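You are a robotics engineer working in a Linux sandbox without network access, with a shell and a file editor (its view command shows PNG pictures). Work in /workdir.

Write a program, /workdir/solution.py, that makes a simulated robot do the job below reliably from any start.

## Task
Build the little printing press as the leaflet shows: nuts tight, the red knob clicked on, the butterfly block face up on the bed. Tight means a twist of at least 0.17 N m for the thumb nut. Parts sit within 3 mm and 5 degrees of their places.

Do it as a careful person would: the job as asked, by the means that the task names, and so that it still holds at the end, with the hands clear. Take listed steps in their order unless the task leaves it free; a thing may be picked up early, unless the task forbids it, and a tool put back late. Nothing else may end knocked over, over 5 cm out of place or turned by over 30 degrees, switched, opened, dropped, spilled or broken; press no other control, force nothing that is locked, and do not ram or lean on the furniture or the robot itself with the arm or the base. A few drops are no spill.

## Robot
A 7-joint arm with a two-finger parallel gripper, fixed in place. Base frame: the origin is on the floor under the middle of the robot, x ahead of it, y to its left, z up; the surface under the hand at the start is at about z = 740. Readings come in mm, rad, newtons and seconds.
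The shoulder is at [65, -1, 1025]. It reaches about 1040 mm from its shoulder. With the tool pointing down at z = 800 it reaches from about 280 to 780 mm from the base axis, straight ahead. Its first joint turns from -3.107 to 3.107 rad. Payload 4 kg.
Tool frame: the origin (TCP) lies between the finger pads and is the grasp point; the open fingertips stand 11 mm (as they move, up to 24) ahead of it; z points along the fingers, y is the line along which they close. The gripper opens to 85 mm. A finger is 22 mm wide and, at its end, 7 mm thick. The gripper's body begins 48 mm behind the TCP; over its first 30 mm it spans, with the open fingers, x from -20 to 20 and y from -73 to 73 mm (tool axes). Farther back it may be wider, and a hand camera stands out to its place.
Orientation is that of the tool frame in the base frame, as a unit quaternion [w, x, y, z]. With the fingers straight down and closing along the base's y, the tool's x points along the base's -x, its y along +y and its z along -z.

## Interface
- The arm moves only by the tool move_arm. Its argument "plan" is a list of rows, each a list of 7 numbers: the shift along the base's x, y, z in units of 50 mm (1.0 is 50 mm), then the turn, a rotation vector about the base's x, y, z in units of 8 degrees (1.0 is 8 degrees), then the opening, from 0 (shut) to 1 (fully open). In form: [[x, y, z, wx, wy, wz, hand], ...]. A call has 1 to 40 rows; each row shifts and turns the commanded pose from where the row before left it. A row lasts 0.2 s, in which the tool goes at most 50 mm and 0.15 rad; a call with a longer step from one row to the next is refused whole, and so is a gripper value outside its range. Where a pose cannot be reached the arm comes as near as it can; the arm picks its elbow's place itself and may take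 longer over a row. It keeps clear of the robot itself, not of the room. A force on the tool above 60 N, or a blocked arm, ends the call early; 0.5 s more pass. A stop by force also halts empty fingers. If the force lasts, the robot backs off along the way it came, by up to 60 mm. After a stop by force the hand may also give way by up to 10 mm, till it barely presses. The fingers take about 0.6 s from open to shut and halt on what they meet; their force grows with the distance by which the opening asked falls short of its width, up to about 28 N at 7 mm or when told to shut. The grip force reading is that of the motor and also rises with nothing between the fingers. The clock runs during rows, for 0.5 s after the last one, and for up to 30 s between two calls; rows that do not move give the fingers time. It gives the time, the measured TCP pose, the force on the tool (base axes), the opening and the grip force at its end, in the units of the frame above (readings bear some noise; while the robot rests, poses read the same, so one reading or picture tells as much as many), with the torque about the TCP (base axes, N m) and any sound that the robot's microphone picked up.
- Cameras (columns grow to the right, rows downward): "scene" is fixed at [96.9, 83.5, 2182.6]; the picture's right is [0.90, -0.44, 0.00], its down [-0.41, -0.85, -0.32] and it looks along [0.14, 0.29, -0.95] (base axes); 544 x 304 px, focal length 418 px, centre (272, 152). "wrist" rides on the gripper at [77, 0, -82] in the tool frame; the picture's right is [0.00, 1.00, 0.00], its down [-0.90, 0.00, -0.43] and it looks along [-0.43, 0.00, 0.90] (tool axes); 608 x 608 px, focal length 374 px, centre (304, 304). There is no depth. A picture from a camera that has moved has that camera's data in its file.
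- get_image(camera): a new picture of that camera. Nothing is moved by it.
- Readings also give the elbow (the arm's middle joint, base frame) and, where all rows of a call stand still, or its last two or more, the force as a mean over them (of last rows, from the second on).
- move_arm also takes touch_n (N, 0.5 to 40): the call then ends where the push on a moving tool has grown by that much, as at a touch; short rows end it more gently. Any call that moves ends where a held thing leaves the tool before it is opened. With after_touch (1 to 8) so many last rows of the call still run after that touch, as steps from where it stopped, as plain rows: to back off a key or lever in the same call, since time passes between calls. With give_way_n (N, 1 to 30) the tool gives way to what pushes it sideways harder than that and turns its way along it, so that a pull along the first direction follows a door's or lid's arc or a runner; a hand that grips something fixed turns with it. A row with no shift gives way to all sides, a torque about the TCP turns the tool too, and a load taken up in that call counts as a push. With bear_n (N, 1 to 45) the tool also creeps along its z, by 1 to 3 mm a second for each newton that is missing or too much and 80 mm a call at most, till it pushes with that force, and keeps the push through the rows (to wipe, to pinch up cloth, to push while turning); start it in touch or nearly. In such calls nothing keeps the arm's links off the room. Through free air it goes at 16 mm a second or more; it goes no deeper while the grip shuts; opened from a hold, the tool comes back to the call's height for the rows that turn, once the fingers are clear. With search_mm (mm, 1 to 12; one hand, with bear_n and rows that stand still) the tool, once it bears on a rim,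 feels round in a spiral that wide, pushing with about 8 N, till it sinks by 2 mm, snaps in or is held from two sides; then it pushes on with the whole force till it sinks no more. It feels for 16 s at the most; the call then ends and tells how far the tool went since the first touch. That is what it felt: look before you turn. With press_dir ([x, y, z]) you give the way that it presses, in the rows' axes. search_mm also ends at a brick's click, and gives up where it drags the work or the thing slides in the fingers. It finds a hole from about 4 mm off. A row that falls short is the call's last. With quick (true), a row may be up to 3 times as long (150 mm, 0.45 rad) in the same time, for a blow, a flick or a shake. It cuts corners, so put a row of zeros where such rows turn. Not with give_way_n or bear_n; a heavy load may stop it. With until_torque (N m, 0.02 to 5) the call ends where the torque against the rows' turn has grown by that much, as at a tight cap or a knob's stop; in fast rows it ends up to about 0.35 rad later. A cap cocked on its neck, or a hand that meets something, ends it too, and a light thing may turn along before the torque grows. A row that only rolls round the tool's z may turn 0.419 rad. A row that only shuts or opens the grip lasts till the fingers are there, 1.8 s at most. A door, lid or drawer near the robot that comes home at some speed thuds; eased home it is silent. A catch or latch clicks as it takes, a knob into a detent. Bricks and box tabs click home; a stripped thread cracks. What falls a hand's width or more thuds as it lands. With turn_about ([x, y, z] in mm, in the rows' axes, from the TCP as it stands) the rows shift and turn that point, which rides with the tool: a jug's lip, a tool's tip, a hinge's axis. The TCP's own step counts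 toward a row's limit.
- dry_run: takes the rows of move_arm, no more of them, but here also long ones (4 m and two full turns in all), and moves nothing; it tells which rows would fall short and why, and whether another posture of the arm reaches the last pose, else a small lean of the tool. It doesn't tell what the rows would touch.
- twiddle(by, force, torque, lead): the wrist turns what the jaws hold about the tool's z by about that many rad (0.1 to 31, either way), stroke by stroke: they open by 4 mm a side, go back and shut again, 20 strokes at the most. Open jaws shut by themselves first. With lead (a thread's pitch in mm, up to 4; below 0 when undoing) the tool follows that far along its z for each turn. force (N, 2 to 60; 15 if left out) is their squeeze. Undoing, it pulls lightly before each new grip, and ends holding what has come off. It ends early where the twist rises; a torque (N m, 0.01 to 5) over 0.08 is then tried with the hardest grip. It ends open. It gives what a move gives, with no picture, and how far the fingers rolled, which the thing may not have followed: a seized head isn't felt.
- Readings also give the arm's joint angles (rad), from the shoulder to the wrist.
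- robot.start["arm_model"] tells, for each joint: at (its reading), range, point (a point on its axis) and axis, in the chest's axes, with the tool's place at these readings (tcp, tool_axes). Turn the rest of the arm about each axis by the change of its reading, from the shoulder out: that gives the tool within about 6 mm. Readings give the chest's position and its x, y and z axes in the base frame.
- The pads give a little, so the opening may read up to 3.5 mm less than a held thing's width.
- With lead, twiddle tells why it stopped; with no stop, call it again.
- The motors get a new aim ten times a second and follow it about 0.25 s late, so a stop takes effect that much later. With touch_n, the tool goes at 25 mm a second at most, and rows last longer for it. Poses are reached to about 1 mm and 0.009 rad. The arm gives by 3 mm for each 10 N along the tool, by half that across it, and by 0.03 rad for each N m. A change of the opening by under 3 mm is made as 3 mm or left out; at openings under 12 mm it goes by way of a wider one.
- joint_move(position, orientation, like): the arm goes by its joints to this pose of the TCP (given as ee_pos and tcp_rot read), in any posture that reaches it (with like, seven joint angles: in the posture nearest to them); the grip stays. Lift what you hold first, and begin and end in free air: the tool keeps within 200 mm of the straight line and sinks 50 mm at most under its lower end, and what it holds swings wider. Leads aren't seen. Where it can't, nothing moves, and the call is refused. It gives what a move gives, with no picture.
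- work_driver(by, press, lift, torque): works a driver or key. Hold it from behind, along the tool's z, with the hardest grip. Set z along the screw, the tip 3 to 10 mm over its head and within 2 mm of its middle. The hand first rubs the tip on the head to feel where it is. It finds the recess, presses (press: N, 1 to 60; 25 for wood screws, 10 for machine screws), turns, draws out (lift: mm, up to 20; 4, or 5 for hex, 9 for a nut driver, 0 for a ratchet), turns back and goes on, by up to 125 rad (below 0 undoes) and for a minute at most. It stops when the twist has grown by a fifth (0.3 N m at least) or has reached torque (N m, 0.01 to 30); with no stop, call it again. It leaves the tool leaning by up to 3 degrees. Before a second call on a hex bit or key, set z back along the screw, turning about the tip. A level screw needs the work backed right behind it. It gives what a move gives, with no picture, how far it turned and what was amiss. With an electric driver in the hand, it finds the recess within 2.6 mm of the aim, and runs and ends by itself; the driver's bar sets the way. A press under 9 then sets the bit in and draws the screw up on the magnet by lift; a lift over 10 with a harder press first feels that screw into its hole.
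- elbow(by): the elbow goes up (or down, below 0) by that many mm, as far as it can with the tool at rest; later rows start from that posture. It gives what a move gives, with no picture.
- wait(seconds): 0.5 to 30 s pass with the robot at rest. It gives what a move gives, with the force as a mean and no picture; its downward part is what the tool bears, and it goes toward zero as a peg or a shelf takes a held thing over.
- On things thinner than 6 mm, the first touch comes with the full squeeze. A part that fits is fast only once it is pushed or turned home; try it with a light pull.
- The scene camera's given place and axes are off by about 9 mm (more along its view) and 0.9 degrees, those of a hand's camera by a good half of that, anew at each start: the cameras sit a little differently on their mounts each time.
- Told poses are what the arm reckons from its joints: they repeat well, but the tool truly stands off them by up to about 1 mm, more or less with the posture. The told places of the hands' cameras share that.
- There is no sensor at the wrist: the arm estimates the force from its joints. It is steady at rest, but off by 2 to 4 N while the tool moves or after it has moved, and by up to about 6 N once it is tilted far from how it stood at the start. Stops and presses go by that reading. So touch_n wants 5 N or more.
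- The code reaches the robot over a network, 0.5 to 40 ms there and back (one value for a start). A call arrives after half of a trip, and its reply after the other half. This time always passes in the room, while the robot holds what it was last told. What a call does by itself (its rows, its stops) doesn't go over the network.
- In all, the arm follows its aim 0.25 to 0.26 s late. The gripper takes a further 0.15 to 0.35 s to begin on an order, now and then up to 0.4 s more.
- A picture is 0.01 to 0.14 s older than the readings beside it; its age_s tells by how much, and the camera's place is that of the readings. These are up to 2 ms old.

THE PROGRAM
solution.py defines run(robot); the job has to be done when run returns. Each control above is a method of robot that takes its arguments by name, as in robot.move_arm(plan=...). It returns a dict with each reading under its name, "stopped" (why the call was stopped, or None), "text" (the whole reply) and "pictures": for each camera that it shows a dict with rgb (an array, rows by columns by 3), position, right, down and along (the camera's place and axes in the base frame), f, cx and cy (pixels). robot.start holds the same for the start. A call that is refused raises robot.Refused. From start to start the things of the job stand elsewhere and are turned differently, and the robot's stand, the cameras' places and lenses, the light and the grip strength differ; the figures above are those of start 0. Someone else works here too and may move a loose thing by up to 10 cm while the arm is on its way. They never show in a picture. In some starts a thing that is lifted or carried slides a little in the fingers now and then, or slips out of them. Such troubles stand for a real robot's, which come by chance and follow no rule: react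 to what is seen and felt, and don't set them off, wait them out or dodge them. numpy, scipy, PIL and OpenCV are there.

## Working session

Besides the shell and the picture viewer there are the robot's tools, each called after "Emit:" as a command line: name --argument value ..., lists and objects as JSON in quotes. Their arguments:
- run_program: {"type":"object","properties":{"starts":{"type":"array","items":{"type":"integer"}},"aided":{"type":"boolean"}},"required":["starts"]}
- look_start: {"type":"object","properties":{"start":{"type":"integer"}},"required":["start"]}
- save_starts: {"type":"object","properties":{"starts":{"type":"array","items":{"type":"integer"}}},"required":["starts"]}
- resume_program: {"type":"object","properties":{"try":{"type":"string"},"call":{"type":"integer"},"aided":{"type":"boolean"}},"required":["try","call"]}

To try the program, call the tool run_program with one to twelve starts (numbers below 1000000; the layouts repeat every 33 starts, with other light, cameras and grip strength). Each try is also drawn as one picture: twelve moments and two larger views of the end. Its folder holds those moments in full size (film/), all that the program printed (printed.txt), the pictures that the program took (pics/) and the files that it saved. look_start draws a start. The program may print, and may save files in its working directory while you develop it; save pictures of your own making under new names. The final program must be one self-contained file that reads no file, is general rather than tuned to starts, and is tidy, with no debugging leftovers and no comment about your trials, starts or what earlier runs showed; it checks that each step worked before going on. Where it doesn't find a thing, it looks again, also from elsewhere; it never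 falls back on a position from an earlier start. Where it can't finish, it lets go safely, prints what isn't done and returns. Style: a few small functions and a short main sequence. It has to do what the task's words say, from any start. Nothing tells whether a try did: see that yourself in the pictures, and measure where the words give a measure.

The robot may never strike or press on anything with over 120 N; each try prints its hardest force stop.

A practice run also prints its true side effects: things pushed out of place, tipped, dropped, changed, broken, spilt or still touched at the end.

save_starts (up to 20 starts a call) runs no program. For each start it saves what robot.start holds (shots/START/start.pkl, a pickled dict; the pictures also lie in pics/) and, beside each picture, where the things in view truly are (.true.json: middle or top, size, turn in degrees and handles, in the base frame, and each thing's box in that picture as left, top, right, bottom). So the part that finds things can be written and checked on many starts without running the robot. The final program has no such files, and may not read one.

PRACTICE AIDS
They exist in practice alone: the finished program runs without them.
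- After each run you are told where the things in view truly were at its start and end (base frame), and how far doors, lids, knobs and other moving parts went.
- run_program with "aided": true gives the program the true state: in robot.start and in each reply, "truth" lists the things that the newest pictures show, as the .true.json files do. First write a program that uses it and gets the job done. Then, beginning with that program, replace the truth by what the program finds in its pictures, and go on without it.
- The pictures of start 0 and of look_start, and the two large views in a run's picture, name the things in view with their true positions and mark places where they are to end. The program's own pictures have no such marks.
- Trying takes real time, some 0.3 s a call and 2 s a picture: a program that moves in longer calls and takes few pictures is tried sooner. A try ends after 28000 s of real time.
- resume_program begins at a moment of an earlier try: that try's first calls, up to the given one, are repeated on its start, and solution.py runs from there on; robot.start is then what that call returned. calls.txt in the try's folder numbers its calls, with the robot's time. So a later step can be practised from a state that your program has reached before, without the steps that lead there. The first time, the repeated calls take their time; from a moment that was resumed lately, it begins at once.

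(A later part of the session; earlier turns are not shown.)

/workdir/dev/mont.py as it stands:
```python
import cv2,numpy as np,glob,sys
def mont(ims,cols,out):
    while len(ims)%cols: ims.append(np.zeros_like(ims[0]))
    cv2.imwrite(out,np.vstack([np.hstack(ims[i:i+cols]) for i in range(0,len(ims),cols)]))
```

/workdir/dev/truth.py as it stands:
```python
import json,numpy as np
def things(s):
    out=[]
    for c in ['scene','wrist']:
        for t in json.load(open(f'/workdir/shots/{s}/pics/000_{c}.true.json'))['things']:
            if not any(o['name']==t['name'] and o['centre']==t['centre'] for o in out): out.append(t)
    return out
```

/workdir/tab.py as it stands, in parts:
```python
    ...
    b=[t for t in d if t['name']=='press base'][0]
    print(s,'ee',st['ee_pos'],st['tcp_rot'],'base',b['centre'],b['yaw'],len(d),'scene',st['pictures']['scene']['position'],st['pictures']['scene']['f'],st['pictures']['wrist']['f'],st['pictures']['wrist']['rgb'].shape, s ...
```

View /workdir/pics/a.png

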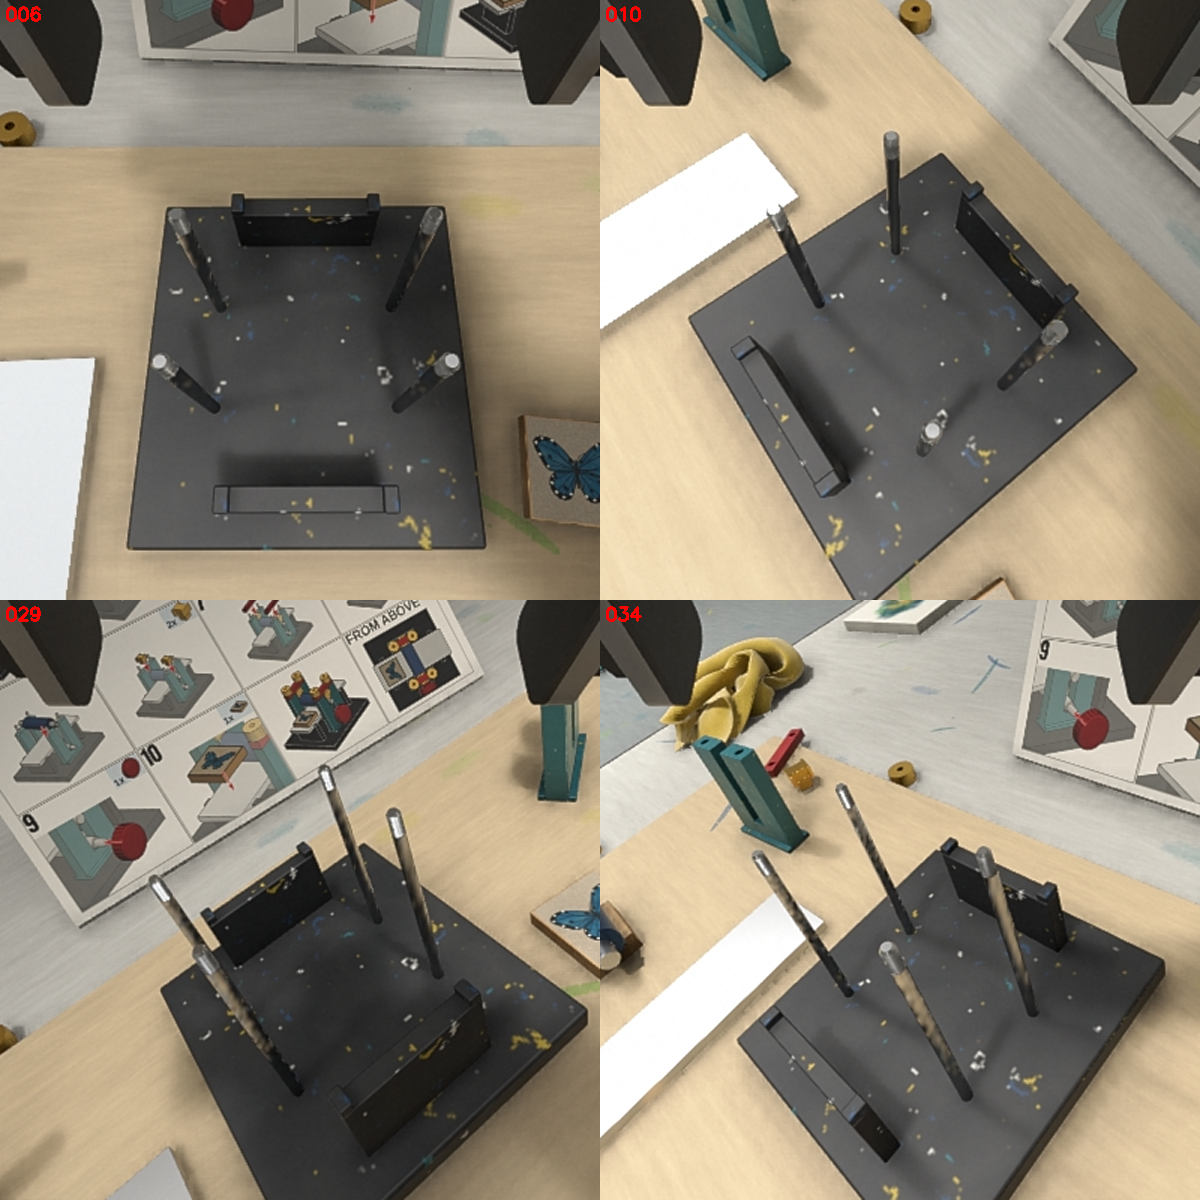

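View /workdir/pics/b.png

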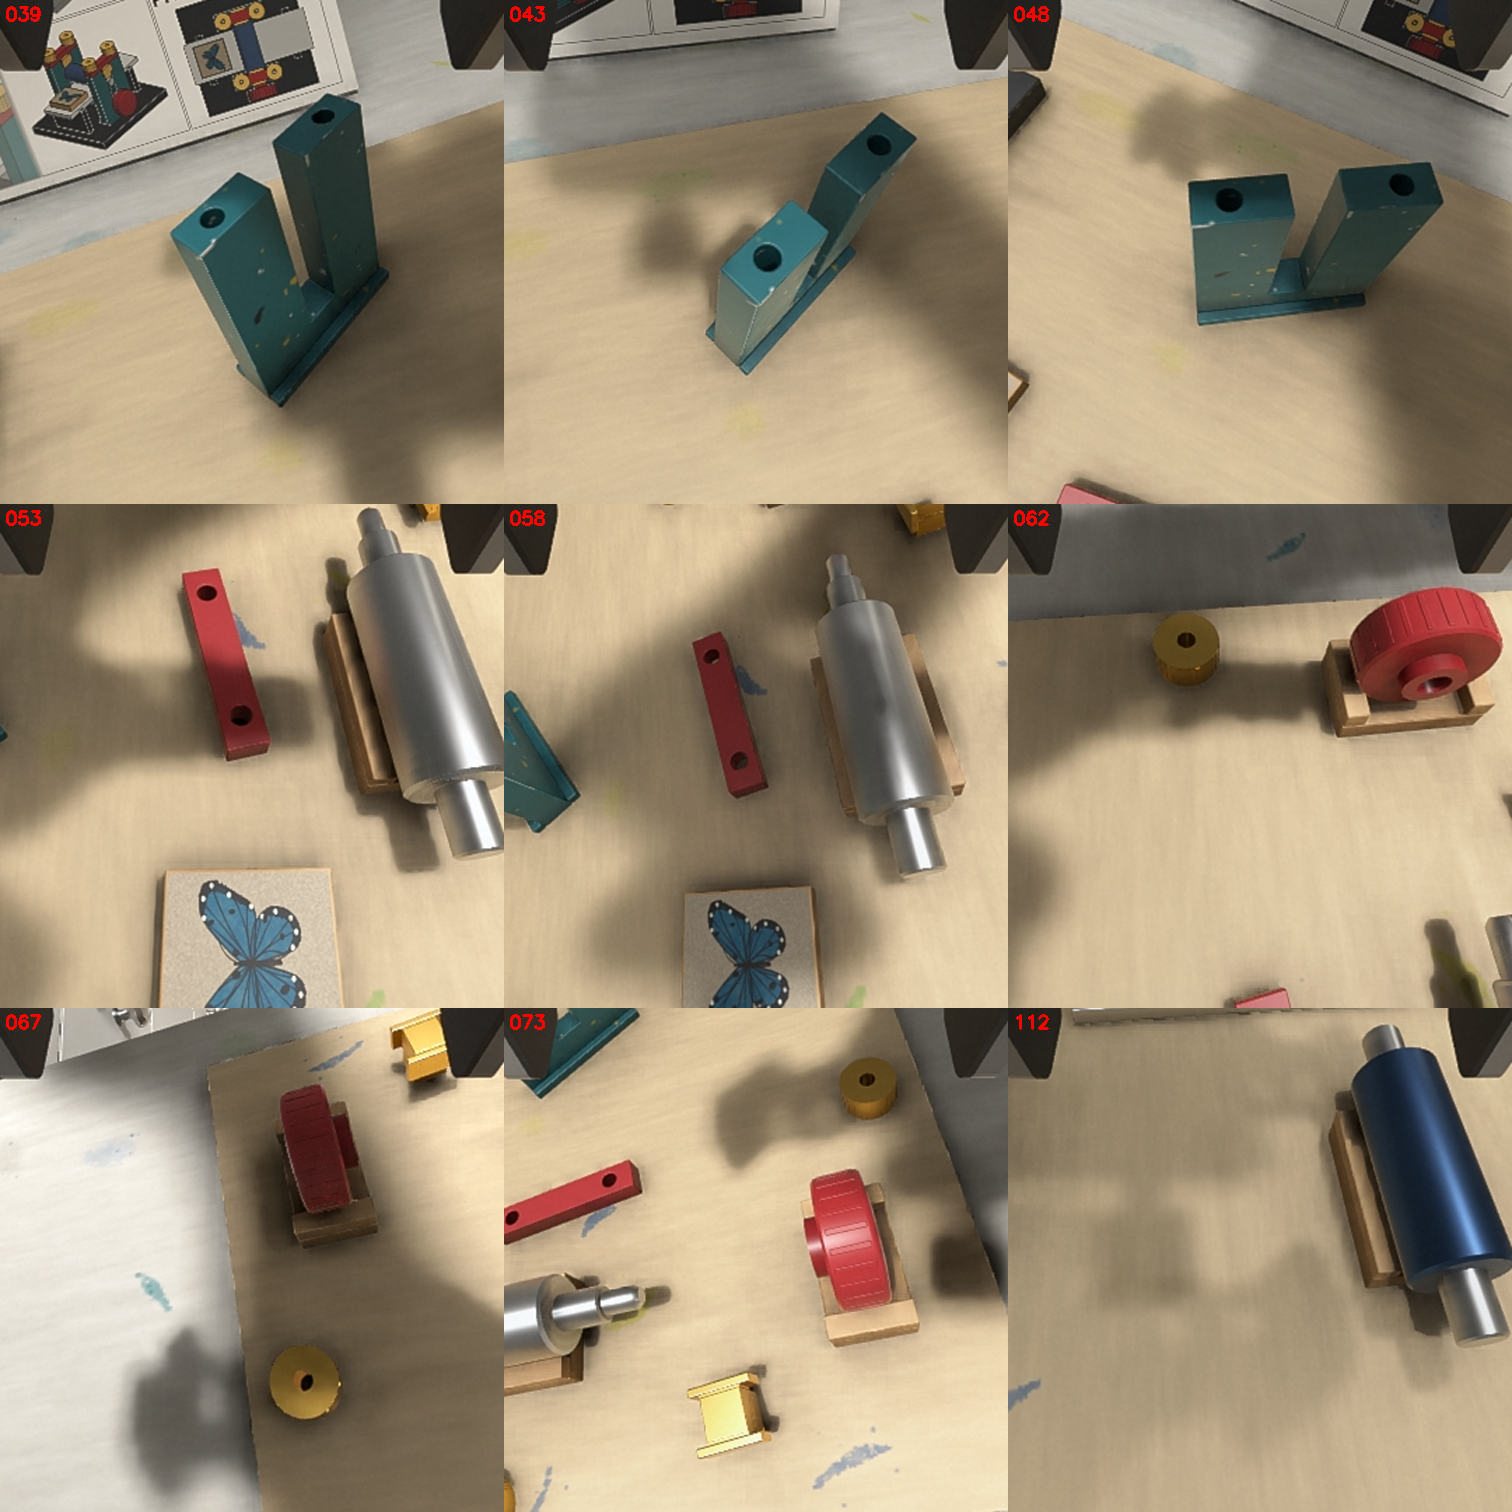

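View /workdir/pics/c.png

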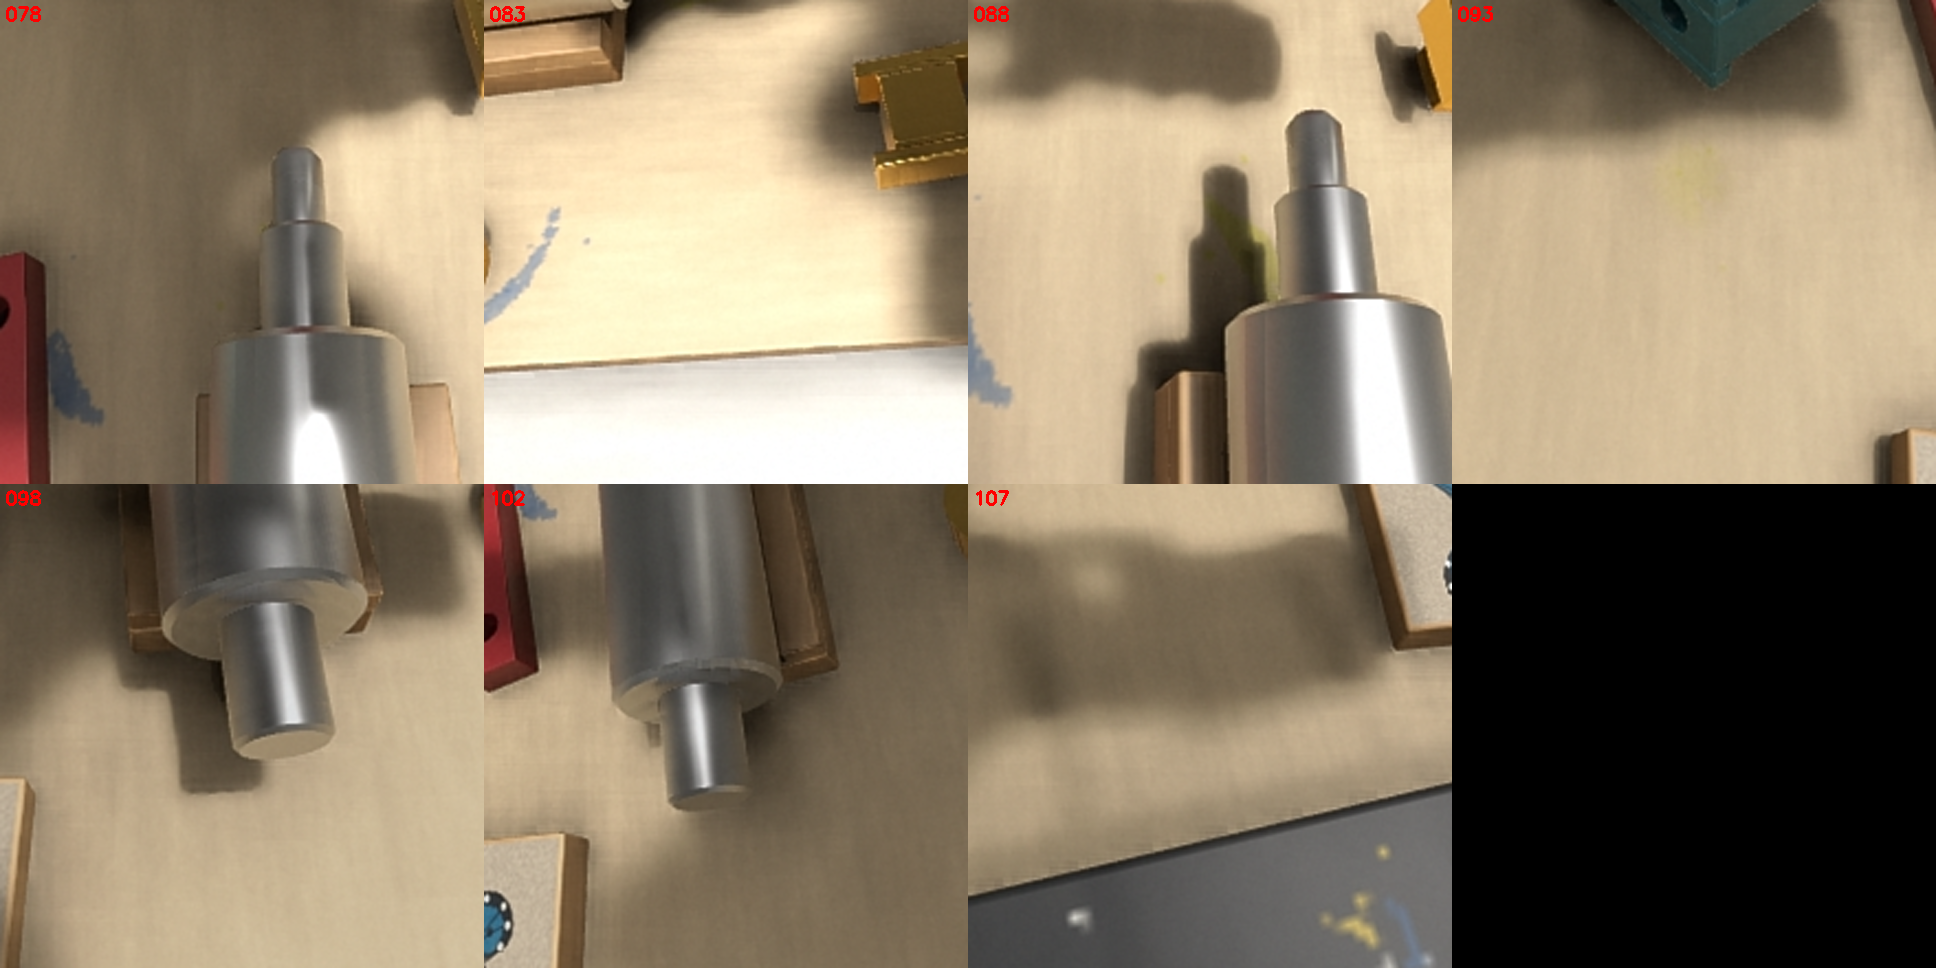

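```bash
cd /workdir
cat > dev/motion.py <<'E'
import numpy as np
from scipy.spatial.transform import Rotation as Rot
inv, norm = np.linalg.inv, np.linalg.norm
X, Y, Z = np.eye(3)
SHOULDER = np.array([60.0, 0.0, 1025.0])
UPPER_ARM, FOREARM, HAND = 420.8, 314.3, 309.5

def unit(v):
    return v / np.maximum(norm(v, axis=-1, keepdims=True), 1e-9)

def pose(at=(0, 0, 0), turn=(0, 0, 0)):
    T = np.eye(4)
    T[:3, :3] = turn if np.ndim(turn) == 2 else Rot.from_rotvec(np.array(turn, float), degrees=True).as_matrix()
    T[:3, 3] = at
    return T

def apply(T, points):
    return np.asarray(points, float) @ T[:3, :3].T + T[:3, 3]

def rotvec(R):
    return Rot.from_matrix(R[:3, :3]).as_rotvec(degrees=True)

def heading(v):
    return np.degrees(np.arctan2(v[1], v[0]))

def wrap(a):
    return (a + 180) % 360 - 180

def swing(a, b):
    axis = np.cross(a, b)
    return unit(axis) * np.degrees(np.arctan2(norm(axis), a @ b))

def down(head, lean=0.0):
    """Tool down, camera side towards `head`; a positive lean lifts the camera side's... fingers point toward the camera side"""
    return pose(turn=Z * head) @ pose(turn=X * 180) @ pose(turn=Y * lean)

def posture(T):
    w = T[:3, 3] - HAND * T[:3, 2] - SHOULDER
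    d = norm(w)
    side = unit(np.cross(Z, w))
    bend = np.arccos(np.clip((UPPER_ARM**2 + d**2 - FOREARM**2) / (2 * UPPER_ARM * d), -1, 1))
    fore = unit(w - UPPER_ARM * (np.cos(bend) * w / d + np.sin(bend) * np.cross(w / d, side)))
    hinge = unit(np.cross(fore, T[:3, 2]))
    return d, np.degrees(np.arccos(fore @ T[:3, 2])), np.degrees(np.arctan2(hinge @ T[:3, 0], -hinge @ T[:3, 1])), heading(w), np.degrees(np.arccos(np.clip(hinge @ side,-1,1)))

def reachable(T, margin=0):
    d, flex, roll, az, twist = posture(T)
    return 260 + margin < d < 724 - margin and 15 < flex < 112 and abs(roll) < 165 - margin and twist < 100

def polar(T):
    az = heading(T[:3, 3] - SHOULDER)
    L = pose(turn=-Z * az) @ T
    tilt = swing(-Z, L[:3, 2])
    spin = heading((pose(turn=-tilt) @ L)[:3, 0])
    roll = posture(T)[2]
    return np.array([az, norm((T[:3, 3] - SHOULDER)[:2]), T[2, 3], tilt[0], tilt[1], roll + wrap(spin - roll)])

def unpolar(c):
    T = pose(turn=Z * c[0]) @ pose((c[1], 0, c[2]), (c[3], c[4], 0)) @ down(c[5])
    T[:2, 3] += SHOULDER[:2]
    return T

def arc(A, B):
    a, b = polar(A), polar(B)
    n = 1 + int(max(np.abs(b - a) / [5, 60, 60, 8, 8, 8]))
    return [unpolar(a + (b - a) * k / n) for k in range(1, n + 1)]

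class Arm:
    def __init__(self, robot):
        self.robot, self.grip = robot, 85.0
        self.read(robot.start)

    def read(self, reply):
        w, x, y, z = reply["tcp_rot"]
        self.T = pose(reply["ee_pos"], Rot.from_quat([x, y, z, w]).as_matrix())
        self.reply = reply
        return reply

    def send(self, rows, **options):
        for i in range(0, len(rows), 40):
            plan = [[*map(float, row), float(np.clip(self.grip / 85, 0, 1))] for row in rows[i:i + 40]]
            if self.read(self.robot.move_arm(plan=plan, **options))["stopped"]:
                break
        return self.reply

    def follow(self, path, step=45.0, rest=0, **options):
        rows, A = [], self.T
        for B in path:
            shift, turn = B[:3, 3] - A[:3, 3], rotvec(B @ inv(A))
            n = 1 + int(max(norm(shift) / step, norm(turn) / 8.4))
            rows += [np.r_[shift / 50, turn / 8] / n] * n
            A = B
        return self.send(rows + [np.zeros(6)] * rest, **options)

    def travel(self, B, z):
        A = self.T.copy(); A[2, 3] = max(z, A[2, 3])
        C = B.copy(); C[2, 3] = max(z, C[2, 3])
        return self.follow([A] + arc(A, C) + [B], rest=1)

    def look(self):
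        return self.robot.get_image(camera="wrist")["pictures"]["wrist"]
MOUNT = pose((77.2, 0, -81.6), np.array([[0, 1, 0], [-0.9025, 0, -0.4308], [-0.4308, 0, 0.9025]]).T)

def aim(target, dist, head, lean=0.0, row=-0.2):
    T = down(head, lean)
    T[:3, 3] = target - apply(T @ MOUNT, unit(np.array([0, row, 1.0])) * dist)
    return T
E
cat dev/motion.py > solution.py; cat >> solution.py <<'E'
import pickle,time
def run(robot):
    a=Arm(robot); log=[]
    T=robot.start['truth']
    def get(n,i=0): return [t for t in T if t['name']==n][i]
    def shot(t,dist,head,lean,dz=0):
        P=aim(np.array(t['centre'],float)+[0,0,dz],dist,head,lean)
        if not reachable(P): print('skip',t['name'],head,lean,np.round(posture(P))); return
        r=a.travel(P,940)
        v=a.look(); log.append((t['name'],v,a.T.copy(),r))
        print(t['name'],head,lean,np.round(a.T[:3,3]-P[:3,3],1),np.round(rotvec(a.T@inv(P)),2),r['stopped'],np.round(posture(P)),np.round(np.degrees(r['joint angles'])))
    b=get('press base')
    for h in (-100,-45,10,60,120,170): shot(b,250,h,0)
    for h in (-90,0,90): shot(b,280,h,-25)
    f=get('side frame',1)
    for h,l in ((-103,-25),(-60,0),(-13,-20),(77,-25),(130,0)): shot(f,190,h,l)
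    for h,l in ((-135,0),(-45,0),(45,0),(135,-15)): shot(get('drive roller'),165,h,l)
    for h,l in ((-135,0),(-45,-15),(45,0),(135,-15),(100,-25)): shot(get('drive knob'),160,h,l)
    for h,l in ((-129,-15),(-84,-25),(-39,-25),(51,-25),(141,0)): shot(get('bearing block',1),155,h,l)
    for h,l in ((-128,0),(-38,0),(52,-15)): shot(get('bridge bar',1),150,h,l)
    for h,l in ((-100,0),(0,-20),(100,0)): shot(get('thumb nut',3),150,h,l)
    for h,l in ((-100,0),(0,-10),(100,0)): shot(get('butterfly printing block'),155,h,l)
    for h,l in ((-45,0),(45,0),(135,0)): shot(get('top roller'),160,h,l)
    for h,l in ((-45,0),(45,0),(135,0)): shot(get('press bed'),230,h,l)
    pickle.dump((T,log),open('log.pkl','wb'))
E
```

```text
(no output)
```

Emit:
run_program --starts '[4]' --aided true

```text
start 4: the program ran to its end; ended at 199 s after 86 calls; force stops 0; side effects: none; picture: runs/009_start4/film.png
truly, at the start (base frame, mm): press base middle [390.0, 375.0, 813.0], turned -45.0 degrees; side frame middle [248.0, 569.0, 795.0], turned -129.0 degrees; bearing block middle [267.0, 630.0, 760.0], turned -150.0 degrees; bridge bar middle [234.0, 694.0, 754.0], turned -15.0 degrees; side frame middle [580.0, 247.0, 795.0], turned 77.0 degrees; bearing block middle [485.0, 57.0, 760.0], turned 51.0 degrees; bridge bar middle [507.0, 179.0, 754.0], turned -128.0 degrees; drive roller middle [454.0, 149.0, 774.0], turned -135.0 degrees; top roller middle [125.0, 478.0, 774.0], turned -135.0 degrees; press bed middle [231.0, 407.0, 753.0], turned -43.0 degrees; butterfly printing block middle [443.0, 247.0, 754.0], turned -51.0 degrees; thumb nut middle [29.0, 617.0, 746.0], turned -3.0 degrees; thumb nut middle [361.0, 614.0, 746.0], turned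 -128.0 degrees; thumb nut middle [621.0, 88.0, 755.0], turned 105.0 degrees; thumb nut middle [401.0, 117.0, 755.0], turned -175.0 degrees; drive knob middle [552.0, 53.0, 781.0], turned -135.0 degrees
truly, at the end (base frame, mm): press base middle [390.0, 375.0, 813.0], turned -45.0 degrees; side frame middle [248.0, 569.0, 795.0], turned -129.0 degrees; bearing block middle [267.0, 630.0, 760.0], turned -150.0 degrees; bridge bar middle [234.0, 694.0, 754.0], turned -15.0 degrees; side frame middle [580.0, 247.0, 795.0], turned 77.0 degrees; bridge bar middle [507.0, 179.0, 754.0], turned -128.0 degrees; drive roller middle [454.0, 149.0, 774.0], turned -135.0 degrees; top roller middle [125.0, 478.0, 774.0], turned -135.0 degrees; press bed middle [231.0, 407.0, 753.0], turned -43.0 degrees; butterfly printing block middle [443.0, 247.0, 754.0], turned -51.0 degrees; thumb nut middle [29.0, 617.0, 746.0], turned -3.0 degrees; thumb nut middle [361.0, 614.0, 746.0], turned -128.0 degrees; thumb nut middle [621.0, 88.0, 755.0], turned 105.0 degrees; thumb nut middle [401.0, 117.0, 755.0], turned -175.0 degrees; drive knob middle [552.0, 53.0, 781.0], turned -135.0 degrees; press board middle [368.0, 354.0, 753.0], turned -45.0 degrees
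03.   28. -109.    2.   25.] [ 10.  29.  11. 116. -35.  31. -99.]
bearing block -84 -25 [ 0.4 -0.2 -0.4] [ 0.17  0.26 -0.38] None [453.  50. -52.  -9.  32.] [ -6.  36.   5. 105. -35.  52. -49.]
bearing block -39 -25 [-0.8  0.7  1. ] [-0.01 -0.02  0.13] None [531.  69. -28.  -2.  16.] [ -3.  43.  -0.  89. -16.  69. -28.]
bearing block 51 -25 [-0.1 -0.7  0.1] [ 0.42  0.13 -0.26] None [535.  70.  26.  17.  15.] [  8.  45. -14.  87.  23.  72.  19.]
bearing block 141 0 [ 0.1  1.4 -0.1] [ 0.18 -0.18  0.21] None [470.  43. 137.   4.   0.] [-20.  41. -37. 101.  32.  48. 109.]
bridge bar -128 0 [ 0.5 -1.1  0.4] [ 0.1   0.05 -0.05] None [ 527.   48. -152.   24.    0.] [  36.   43.   21.   90.  -18.   50. -137.]
bridge bar -38 0 [0.6 0.1 0.1] [ 0.07 -0.15 -0.17] None [474.  42. -64.  26.   0.] [ 27.  37.   1. 101.  -1.  42. -63.]
bridge bar 52 -15 [-0.9  0.7 -0.5] [-0.39  0.02 -0.13] None [541.  63.  23.  25.   8.] [ 16.  45. -16.  86.  19.  66.  13.]
thumb nut -100 0 [ 0.2 -1.2  0.4] [-0.4   0.12  0.34] None [ 395.   33. -124.   24.    0.] [  33.   30.   12.  117.  -10.   34. -114.]
thumb nut 0 -20 [-0.1  0.9  0.1] [-0.13  0.28 -0.09] None [456.  58. -11.  15.   6.] [ 11.  37.  -6. 104.  -2.  59. -15.]
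thumb nut 100 0 [-0.  -0.  -0.4] [ 0.29  0.35 -0.02] None [371.  31.  87.  13.   0.] [ -4.  30. -21. 121.  19.  33.  69.]
butterfly printing block -100 0 [-0.2 -0.2 -0.6] [ 0.32 -0.03  0.18] None [ 495.   45. -136.   36.    0.] [  45.   39.   13.   97.  -12.   45. -126.]
butterfly printing block 0 -10 [-0.2 -0.4 -0.2] [-0.24 -0.13 -0.09] None [491.  53. -27.  31.   6.] [ 25.  38. -10.  97.   1.  53. -34.]
butterfly printing block 100 0 [0.3 0.2 0.2] [-0.01  0.16  0.23] None [455.  40.  72.  28.   0.] [  9.  38. -29. 104.  25.  44.  50.]
top roller -45 0 [-0.2 -0.3  0.2] [ 0.04  0.11 -0.54] None [ 523.   51. -131.   86.    0.] [  85.   38.    0.   91.   -0.   51. -131.]
top roller 45 0 [0.  0.6 0.1] [0.11 0.04 0.28] None [472.  45. -40.  85.   0.] [ 71.  35. -21. 101.  16.  47. -54.]
top roller 135 0 [0.1 0.2 0.1] [-0.06  0.15 -0.03] None [479.  46.  57.  78.   0.] [ 52.  41. -41.  99.  33.  53.  28.]
press bed -45 0 [-0.4 -0.5  0.2] [-0.15 -0.06 -0.03] None [ 484.   53. -115.   70.    0.] [  69.   28.   -0.   99.    0.   53. -115.]
press bed 45 0 [0.1 0.4 0. ] [-0.17 -0.19  0.03] None [459.  50. -23.  68.   0.] [ 53.  28. -22. 103.  13.  52. -36.]
press bed 135 0 [-0.2 -0.5  0.1] [-0.32  0.13 -0.03] None [469.  51.  70.  65.   0.] [ 36.  34. -43. 101.  27.  56.  46.]
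```

```bash
cd /workdir; ls runs/009*; cat runs/009*/printed.txt
```

```text
calls.txt
film
film.png
log.pkl
pics
printed.txt
solution.py
press base -100 0 [-0.4  0.5  2. ] [-0.01 -0.16  0.18] None [ 574.   71. -150.   50.    0.] [  55.   31.    9.   78.   -5.   71. -145.]
press base -45 0 [ 0.4 -0.7 -0.5] [ 0.06 -0.15 -0.28] None [563.  70. -95.  50.   0.] [ 47.  29.  -5.  81.   3.  70. -98.]
press base 10 0 [-0.   0.2  0.7] [-0.11 -0.01 -0.02] None [551.  69. -40.  50.   0.] [ 39.  29. -18.  83.   9.  69. -47.]
press base 60 0 [-0.5 -0.3 -0.3] [0.04 0.16 0.1 ] None [549.  68.  12.  48.   0.] [ 30.  30. -30.  84.  15.  70.  -1.]
press base 120 0 [0.5 0.2 0.1] [ 0.1  -0.06 -0.  ] None [558.  69.  73.  47.   0.] [ 21.  36. -45.  81.  25.  73.  53.]
press base 170 0 [-0.8 -0.3 -0.3] [ 0.23 -0.02  0.24] None [570.  70. 123.  47.   0.] [ 17.  42. -57.  78.  35.  78.  96.]
press base -90 -25 [-0.1  0.4  0.6] [ 0.08 -0.24 -0.05] None [ 445.   50. -100.   27.   29.] [  22.   14.   -7.  107.  -27.   49. -102.]
press base 0 -25 [-0.4 -0.1  0.6] [-0.19 -0.18 -0.31] None [696. 109. -37.  35.  15.] [ 29.  55. -21.  38.  -0. 108. -45.]
skip press base 90 -25 [709. 114.  33.  60.  13.]
side frame -103 -25 [-0.2 -0.7  1. ] [-0.03 -0.14  0.16] None [522.  47. -95.  12.  31.] [  8.  36.  -6.  91. -27.  46. -98.]
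side frame -60 0 [ 0.1  0.3 -0.1] [ 0.07  0.36 -0.  ] None [602.  66. -88.  28.   0.] [ 27.  43.  -3.  70.   2.  67. -90.]
side frame -13 -20 [-0.2  0.   0. ] [-0.01 -0.18 -0.17] None [688.  97. -32.  19.  11.] [ 15.  59. -15.  42.   1.  96. -38.]
side frame 77 -25 [0.6 0.1 0.3] [-0.04  0.23  0.14] None [694.  99.  42.  35.  17.] [ 30.  62. -20.  37.  32. 103.  36.]
side frame 130 0 [ 0.2  0.4 -0.4] [ 0.16 -0.2  -0.16] None [612.  68. 107.  23.   0.] [  5.  50. -38.  68.  30.  72.  88.]
drive roller -135 0 [1.  1.2 0.6] [-0.11 -0.04 -0.08] None [ 475.   46. -158.   23.    0.] [  36.   34.   20.  101.  -15.   48. -144.]
drive roller -45 0 [-0.2  0.3 -0.1] [0.15 0.06 0.08] None [430.  42. -70.  25.   0.] [ 27.  28.   2. 110.  -2.  42. -69.]
drive roller 45 0 [-0.3 -0.3 -0.6] [-0.04  0.11 -0.08] None [411.  40.  27.  18.   0.] [  9.  27. -13. 114.   9.  41.  18.]
drive roller 135 -15 [0.4 0.6 0.1] [0.16 0.15 0.2 ] None [421.  39.  87.  29.  24.] [ 10.  31. -26. 111.  41.  45.  72.]
drive knob -135 0 [ 0.1 -1.   0.1] [-0.3   0.12  0.03] None [ 543.   54. -144.    9.    0.] [  25.   42.   27.   87.  -21.   57. -127.]
drive knob -45 -15 [-0.1  0.1  0.5] [-0.16  0.26 -0.17] None [553.  66. -40.   1.  12.] [  3.  41.   3.  83. -14.  67. -39.]
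drive knob 45 0 [ 0.   0.2 -0. ] [-0.19  0.17  0.39] None [486.  48.  42.   3.   0.] [ -5.  35. -13.  98.  10.  49.  33.]
drive knob 135 -15 [ 0.3 -0.1  0.4] [ 0.04  0.04 -0.21] None [478.  40. 108.  12.  20.] [ -6.  36. -27.  99.  41.  47.  91.]
drive knob 100 -25 [-0.4 -0.  -0.6] [-0.01 -0.05 -0.1 ] None [517.  58.  61.  21.  29.] [ 11.  41. -16.  92.  40.  62.  53.]
bearing block -129 -15 [ 0.5 -0.3  0. ] [-0.03 -0.05  0.26] None [ 403.   28. -109.    2.   25.] [ 10.  29.  11. 116. -35.  31. -99.]
bearing block -84 -25 [ 0.4 -0.2 -0.4] [ 0.17  0.26 -0.38] None [453.  50. -52.  -9.  32.] [ -6.  36.   5. 105. -35.  52. -49.]
bearing block -39 -25 [-0.8  0.7  1. ] [-0.01 -0.02  0.13] None [531.  69. -28.  -2.  16.] [ -3.  43.  -0.  89. -16.  69. -28.]
bearing block 51 -25 [-0.1 -0.7  0.1] [ 0.42  0.13 -0.26] None [535.  70.  26.  17.  15.] [  8.  45. -14.  87.  23.  72.  19.]
bearing block 141 0 [ 0.1  1.4 -0.1] [ 0.18 -0.18  0.21] None [470.  43. 137.   4.   0.] [-20.  41. -37. 101.  32.  48. 109.]
bridge bar -128 0 [ 0.5 -1.1  0.4] [ 0.1   0.05 -0.05] None [ 527.   48. -152.   24.    0.] [  36.   43.   21.   90.  -18.   50. -137.]
bridge bar -38 0 [0.6 0.1 0.1] [ 0.07 -0.15 -0.17] None [474.  42. -64.  26.   0.] [ 27.  37.   1. 101.  -1.  42. -63.]
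bridge bar 52 -15 [-0.9  0.7 -0.5] [-0.39  0.02 -0.13] None [541.  63.  23.  25.   8.] [ 16.  45. -16.  86.  19.  66.  13.]
thumb nut -100 0 [ 0.2 -1.2  0.4] [-0.4   0.12  0.34] None [ 395.   33. -124.   24.    0.] [  33.   30.   12.  117.  -10.   34. -114.]
thumb nut 0 -20 [-0.1  0.9  0.1] [-0.13  0.28 -0.09] None [456.  58. -11.  15.   6.] [ 11.  37.  -6. 104.  -2.  59. -15.]
thumb nut 100 0 [-0.  -0.  -0.4] [ 0.29  0.35 -0.02] None [371.  31.  87.  13.   0.] [ -4.  30. -21. 121.  19.  33.  69.]
butterfly printing block -100 0 [-0.2 -0.2 -0.6] [ 0.32 -0.03  0.18] None [ 495.   45. -136.   36.    0.] [  45.   39.   13.   97.  -12.   45. -126.]
butterfly printing block 0 -10 [-0.2 -0.4 -0.2] [-0.24 -0.13 -0.09] None [491.  53. -27.  31.   6.] [ 25.  38. -10.  97.   1.  53. -34.]
butterfly printing block 100 0 [0.3 0.2 0.2] [-0.01  0.16  0.23] None [455.  40.  72.  28.   0.] [  9.  38. -29. 104.  25.  44.  50.]
top roller -45 0 [-0.2 -0.3  0.2] [ 0.04  0.11 -0.54] None [ 523.   51. -131.   86.    0.] [  85.   38.    0.   91.   -0.   51. -131.]
top roller 45 0 [0.  0.6 0.1] [0.11 0.04 0.28] None [472.  45. -40.  85.   0.] [ 71.  35. -21. 101.  16.  47. -54.]
top roller 135 0 [0.1 0.2 0.1] [-0.06  0.15 -0.03] None [479.  46.  57.  78.   0.] [ 52.  41. -41.  99.  33.  53.  28.]
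press bed -45 0 [-0.4 -0.5  0.2] [-0.15 -0.06 -0.03] None [ 484.   53. -115.   70.    0.] [  69.   28.   -0.   99.    0.   53. -115.]
press bed 45 0 [0.1 0.4 0. ] [-0.17 -0.19  0.03] None [459.  50. -23.  68.   0.] [ 53.  28. -22. 103.  13.  52. -36.]
press bed 135 0 [-0.2 -0.5  0.1] [-0.32  0.13 -0.03] None [469.  51.  70.  65.   0.] [ 36.  34. -43. 101.  27.  56.  46.]
```

```bash
cd /workdir; cat > dev/v1.py <<'E'
import sys,pickle;sys.path.insert(0,'dev')
from mont import *
T,log=pickle.load(open('runs/009_start4/log.pkl','rb'))
def L(i,half,s):
    im=log[i][1]['rgb'][:,:,::-1]
    im=im[229-half:229+half,304-half:304+half][::-1,::-1]
    im=cv2.resize(im,None,fx=s,fy=s,interpolation=cv2.INTER_CUBIC); cv2.putText(im,str(i),(5,20),0,0.6,(0,0,255),2); return im
idx=lambda n:[i for i,l in enumerate(log) if l[0]==n]
mont([L(i,50,4) for i in idx('bearing block')+idx('thumb nut')],4,'pics/a.png')
mont([L(i,80,2.5) for i in idx('drive knob')+idx('butterfly printing block')],4,'pics/b.png')
from motion import *
M=[]
for n,v,Tt,r in log:
    C=pose(v['position'],np.array([v['right'],v['down'],v['along']]).T); M.append(inv(Tt)@C)
M=np.array(M); print(np.round(M.mean(0),4),np.round(M.std(0),4))
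print(log[3][3].keys(), log[3][3]['tcp_rot'], log[3][3]['ee_pos'])
E
python3 dev/v1.py
```

```text
[[-6.00000e-04 -9.02800e-01 -4.30200e-01  7.68895e+01]
 [ 1.00000e+00 -5.00000e-04 -3.00000e-04  3.62000e-02]
 [ 0.00000e+00 -4.30200e-01  9.02800e-01 -8.17048e+01]
 [ 0.00000e+00  0.00000e+00  0.00000e+00  1.00000e+00]] [[0.0007 0.0004 0.0009 0.3037]
 [0.     0.0007 0.0009 0.3107]
 [0.0008 0.0009 0.0004 0.1982]
 [0.     0.     0.     0.    ]]
dict_keys(['stopped', 'text', 'time_s', 'ee_pos', 'tcp_rot', 'contact_force', 'mean force', 'moment', 'opening', 'grasp_force', 'joint angles', 'elbow', "joints allow a turn about the tool's z of", 'chest position', 'chest axes', 'truth', 'pictures']) [-0.001, 0.866, 0.501, -0.001] [381.6, 361.0, 973.5]
```

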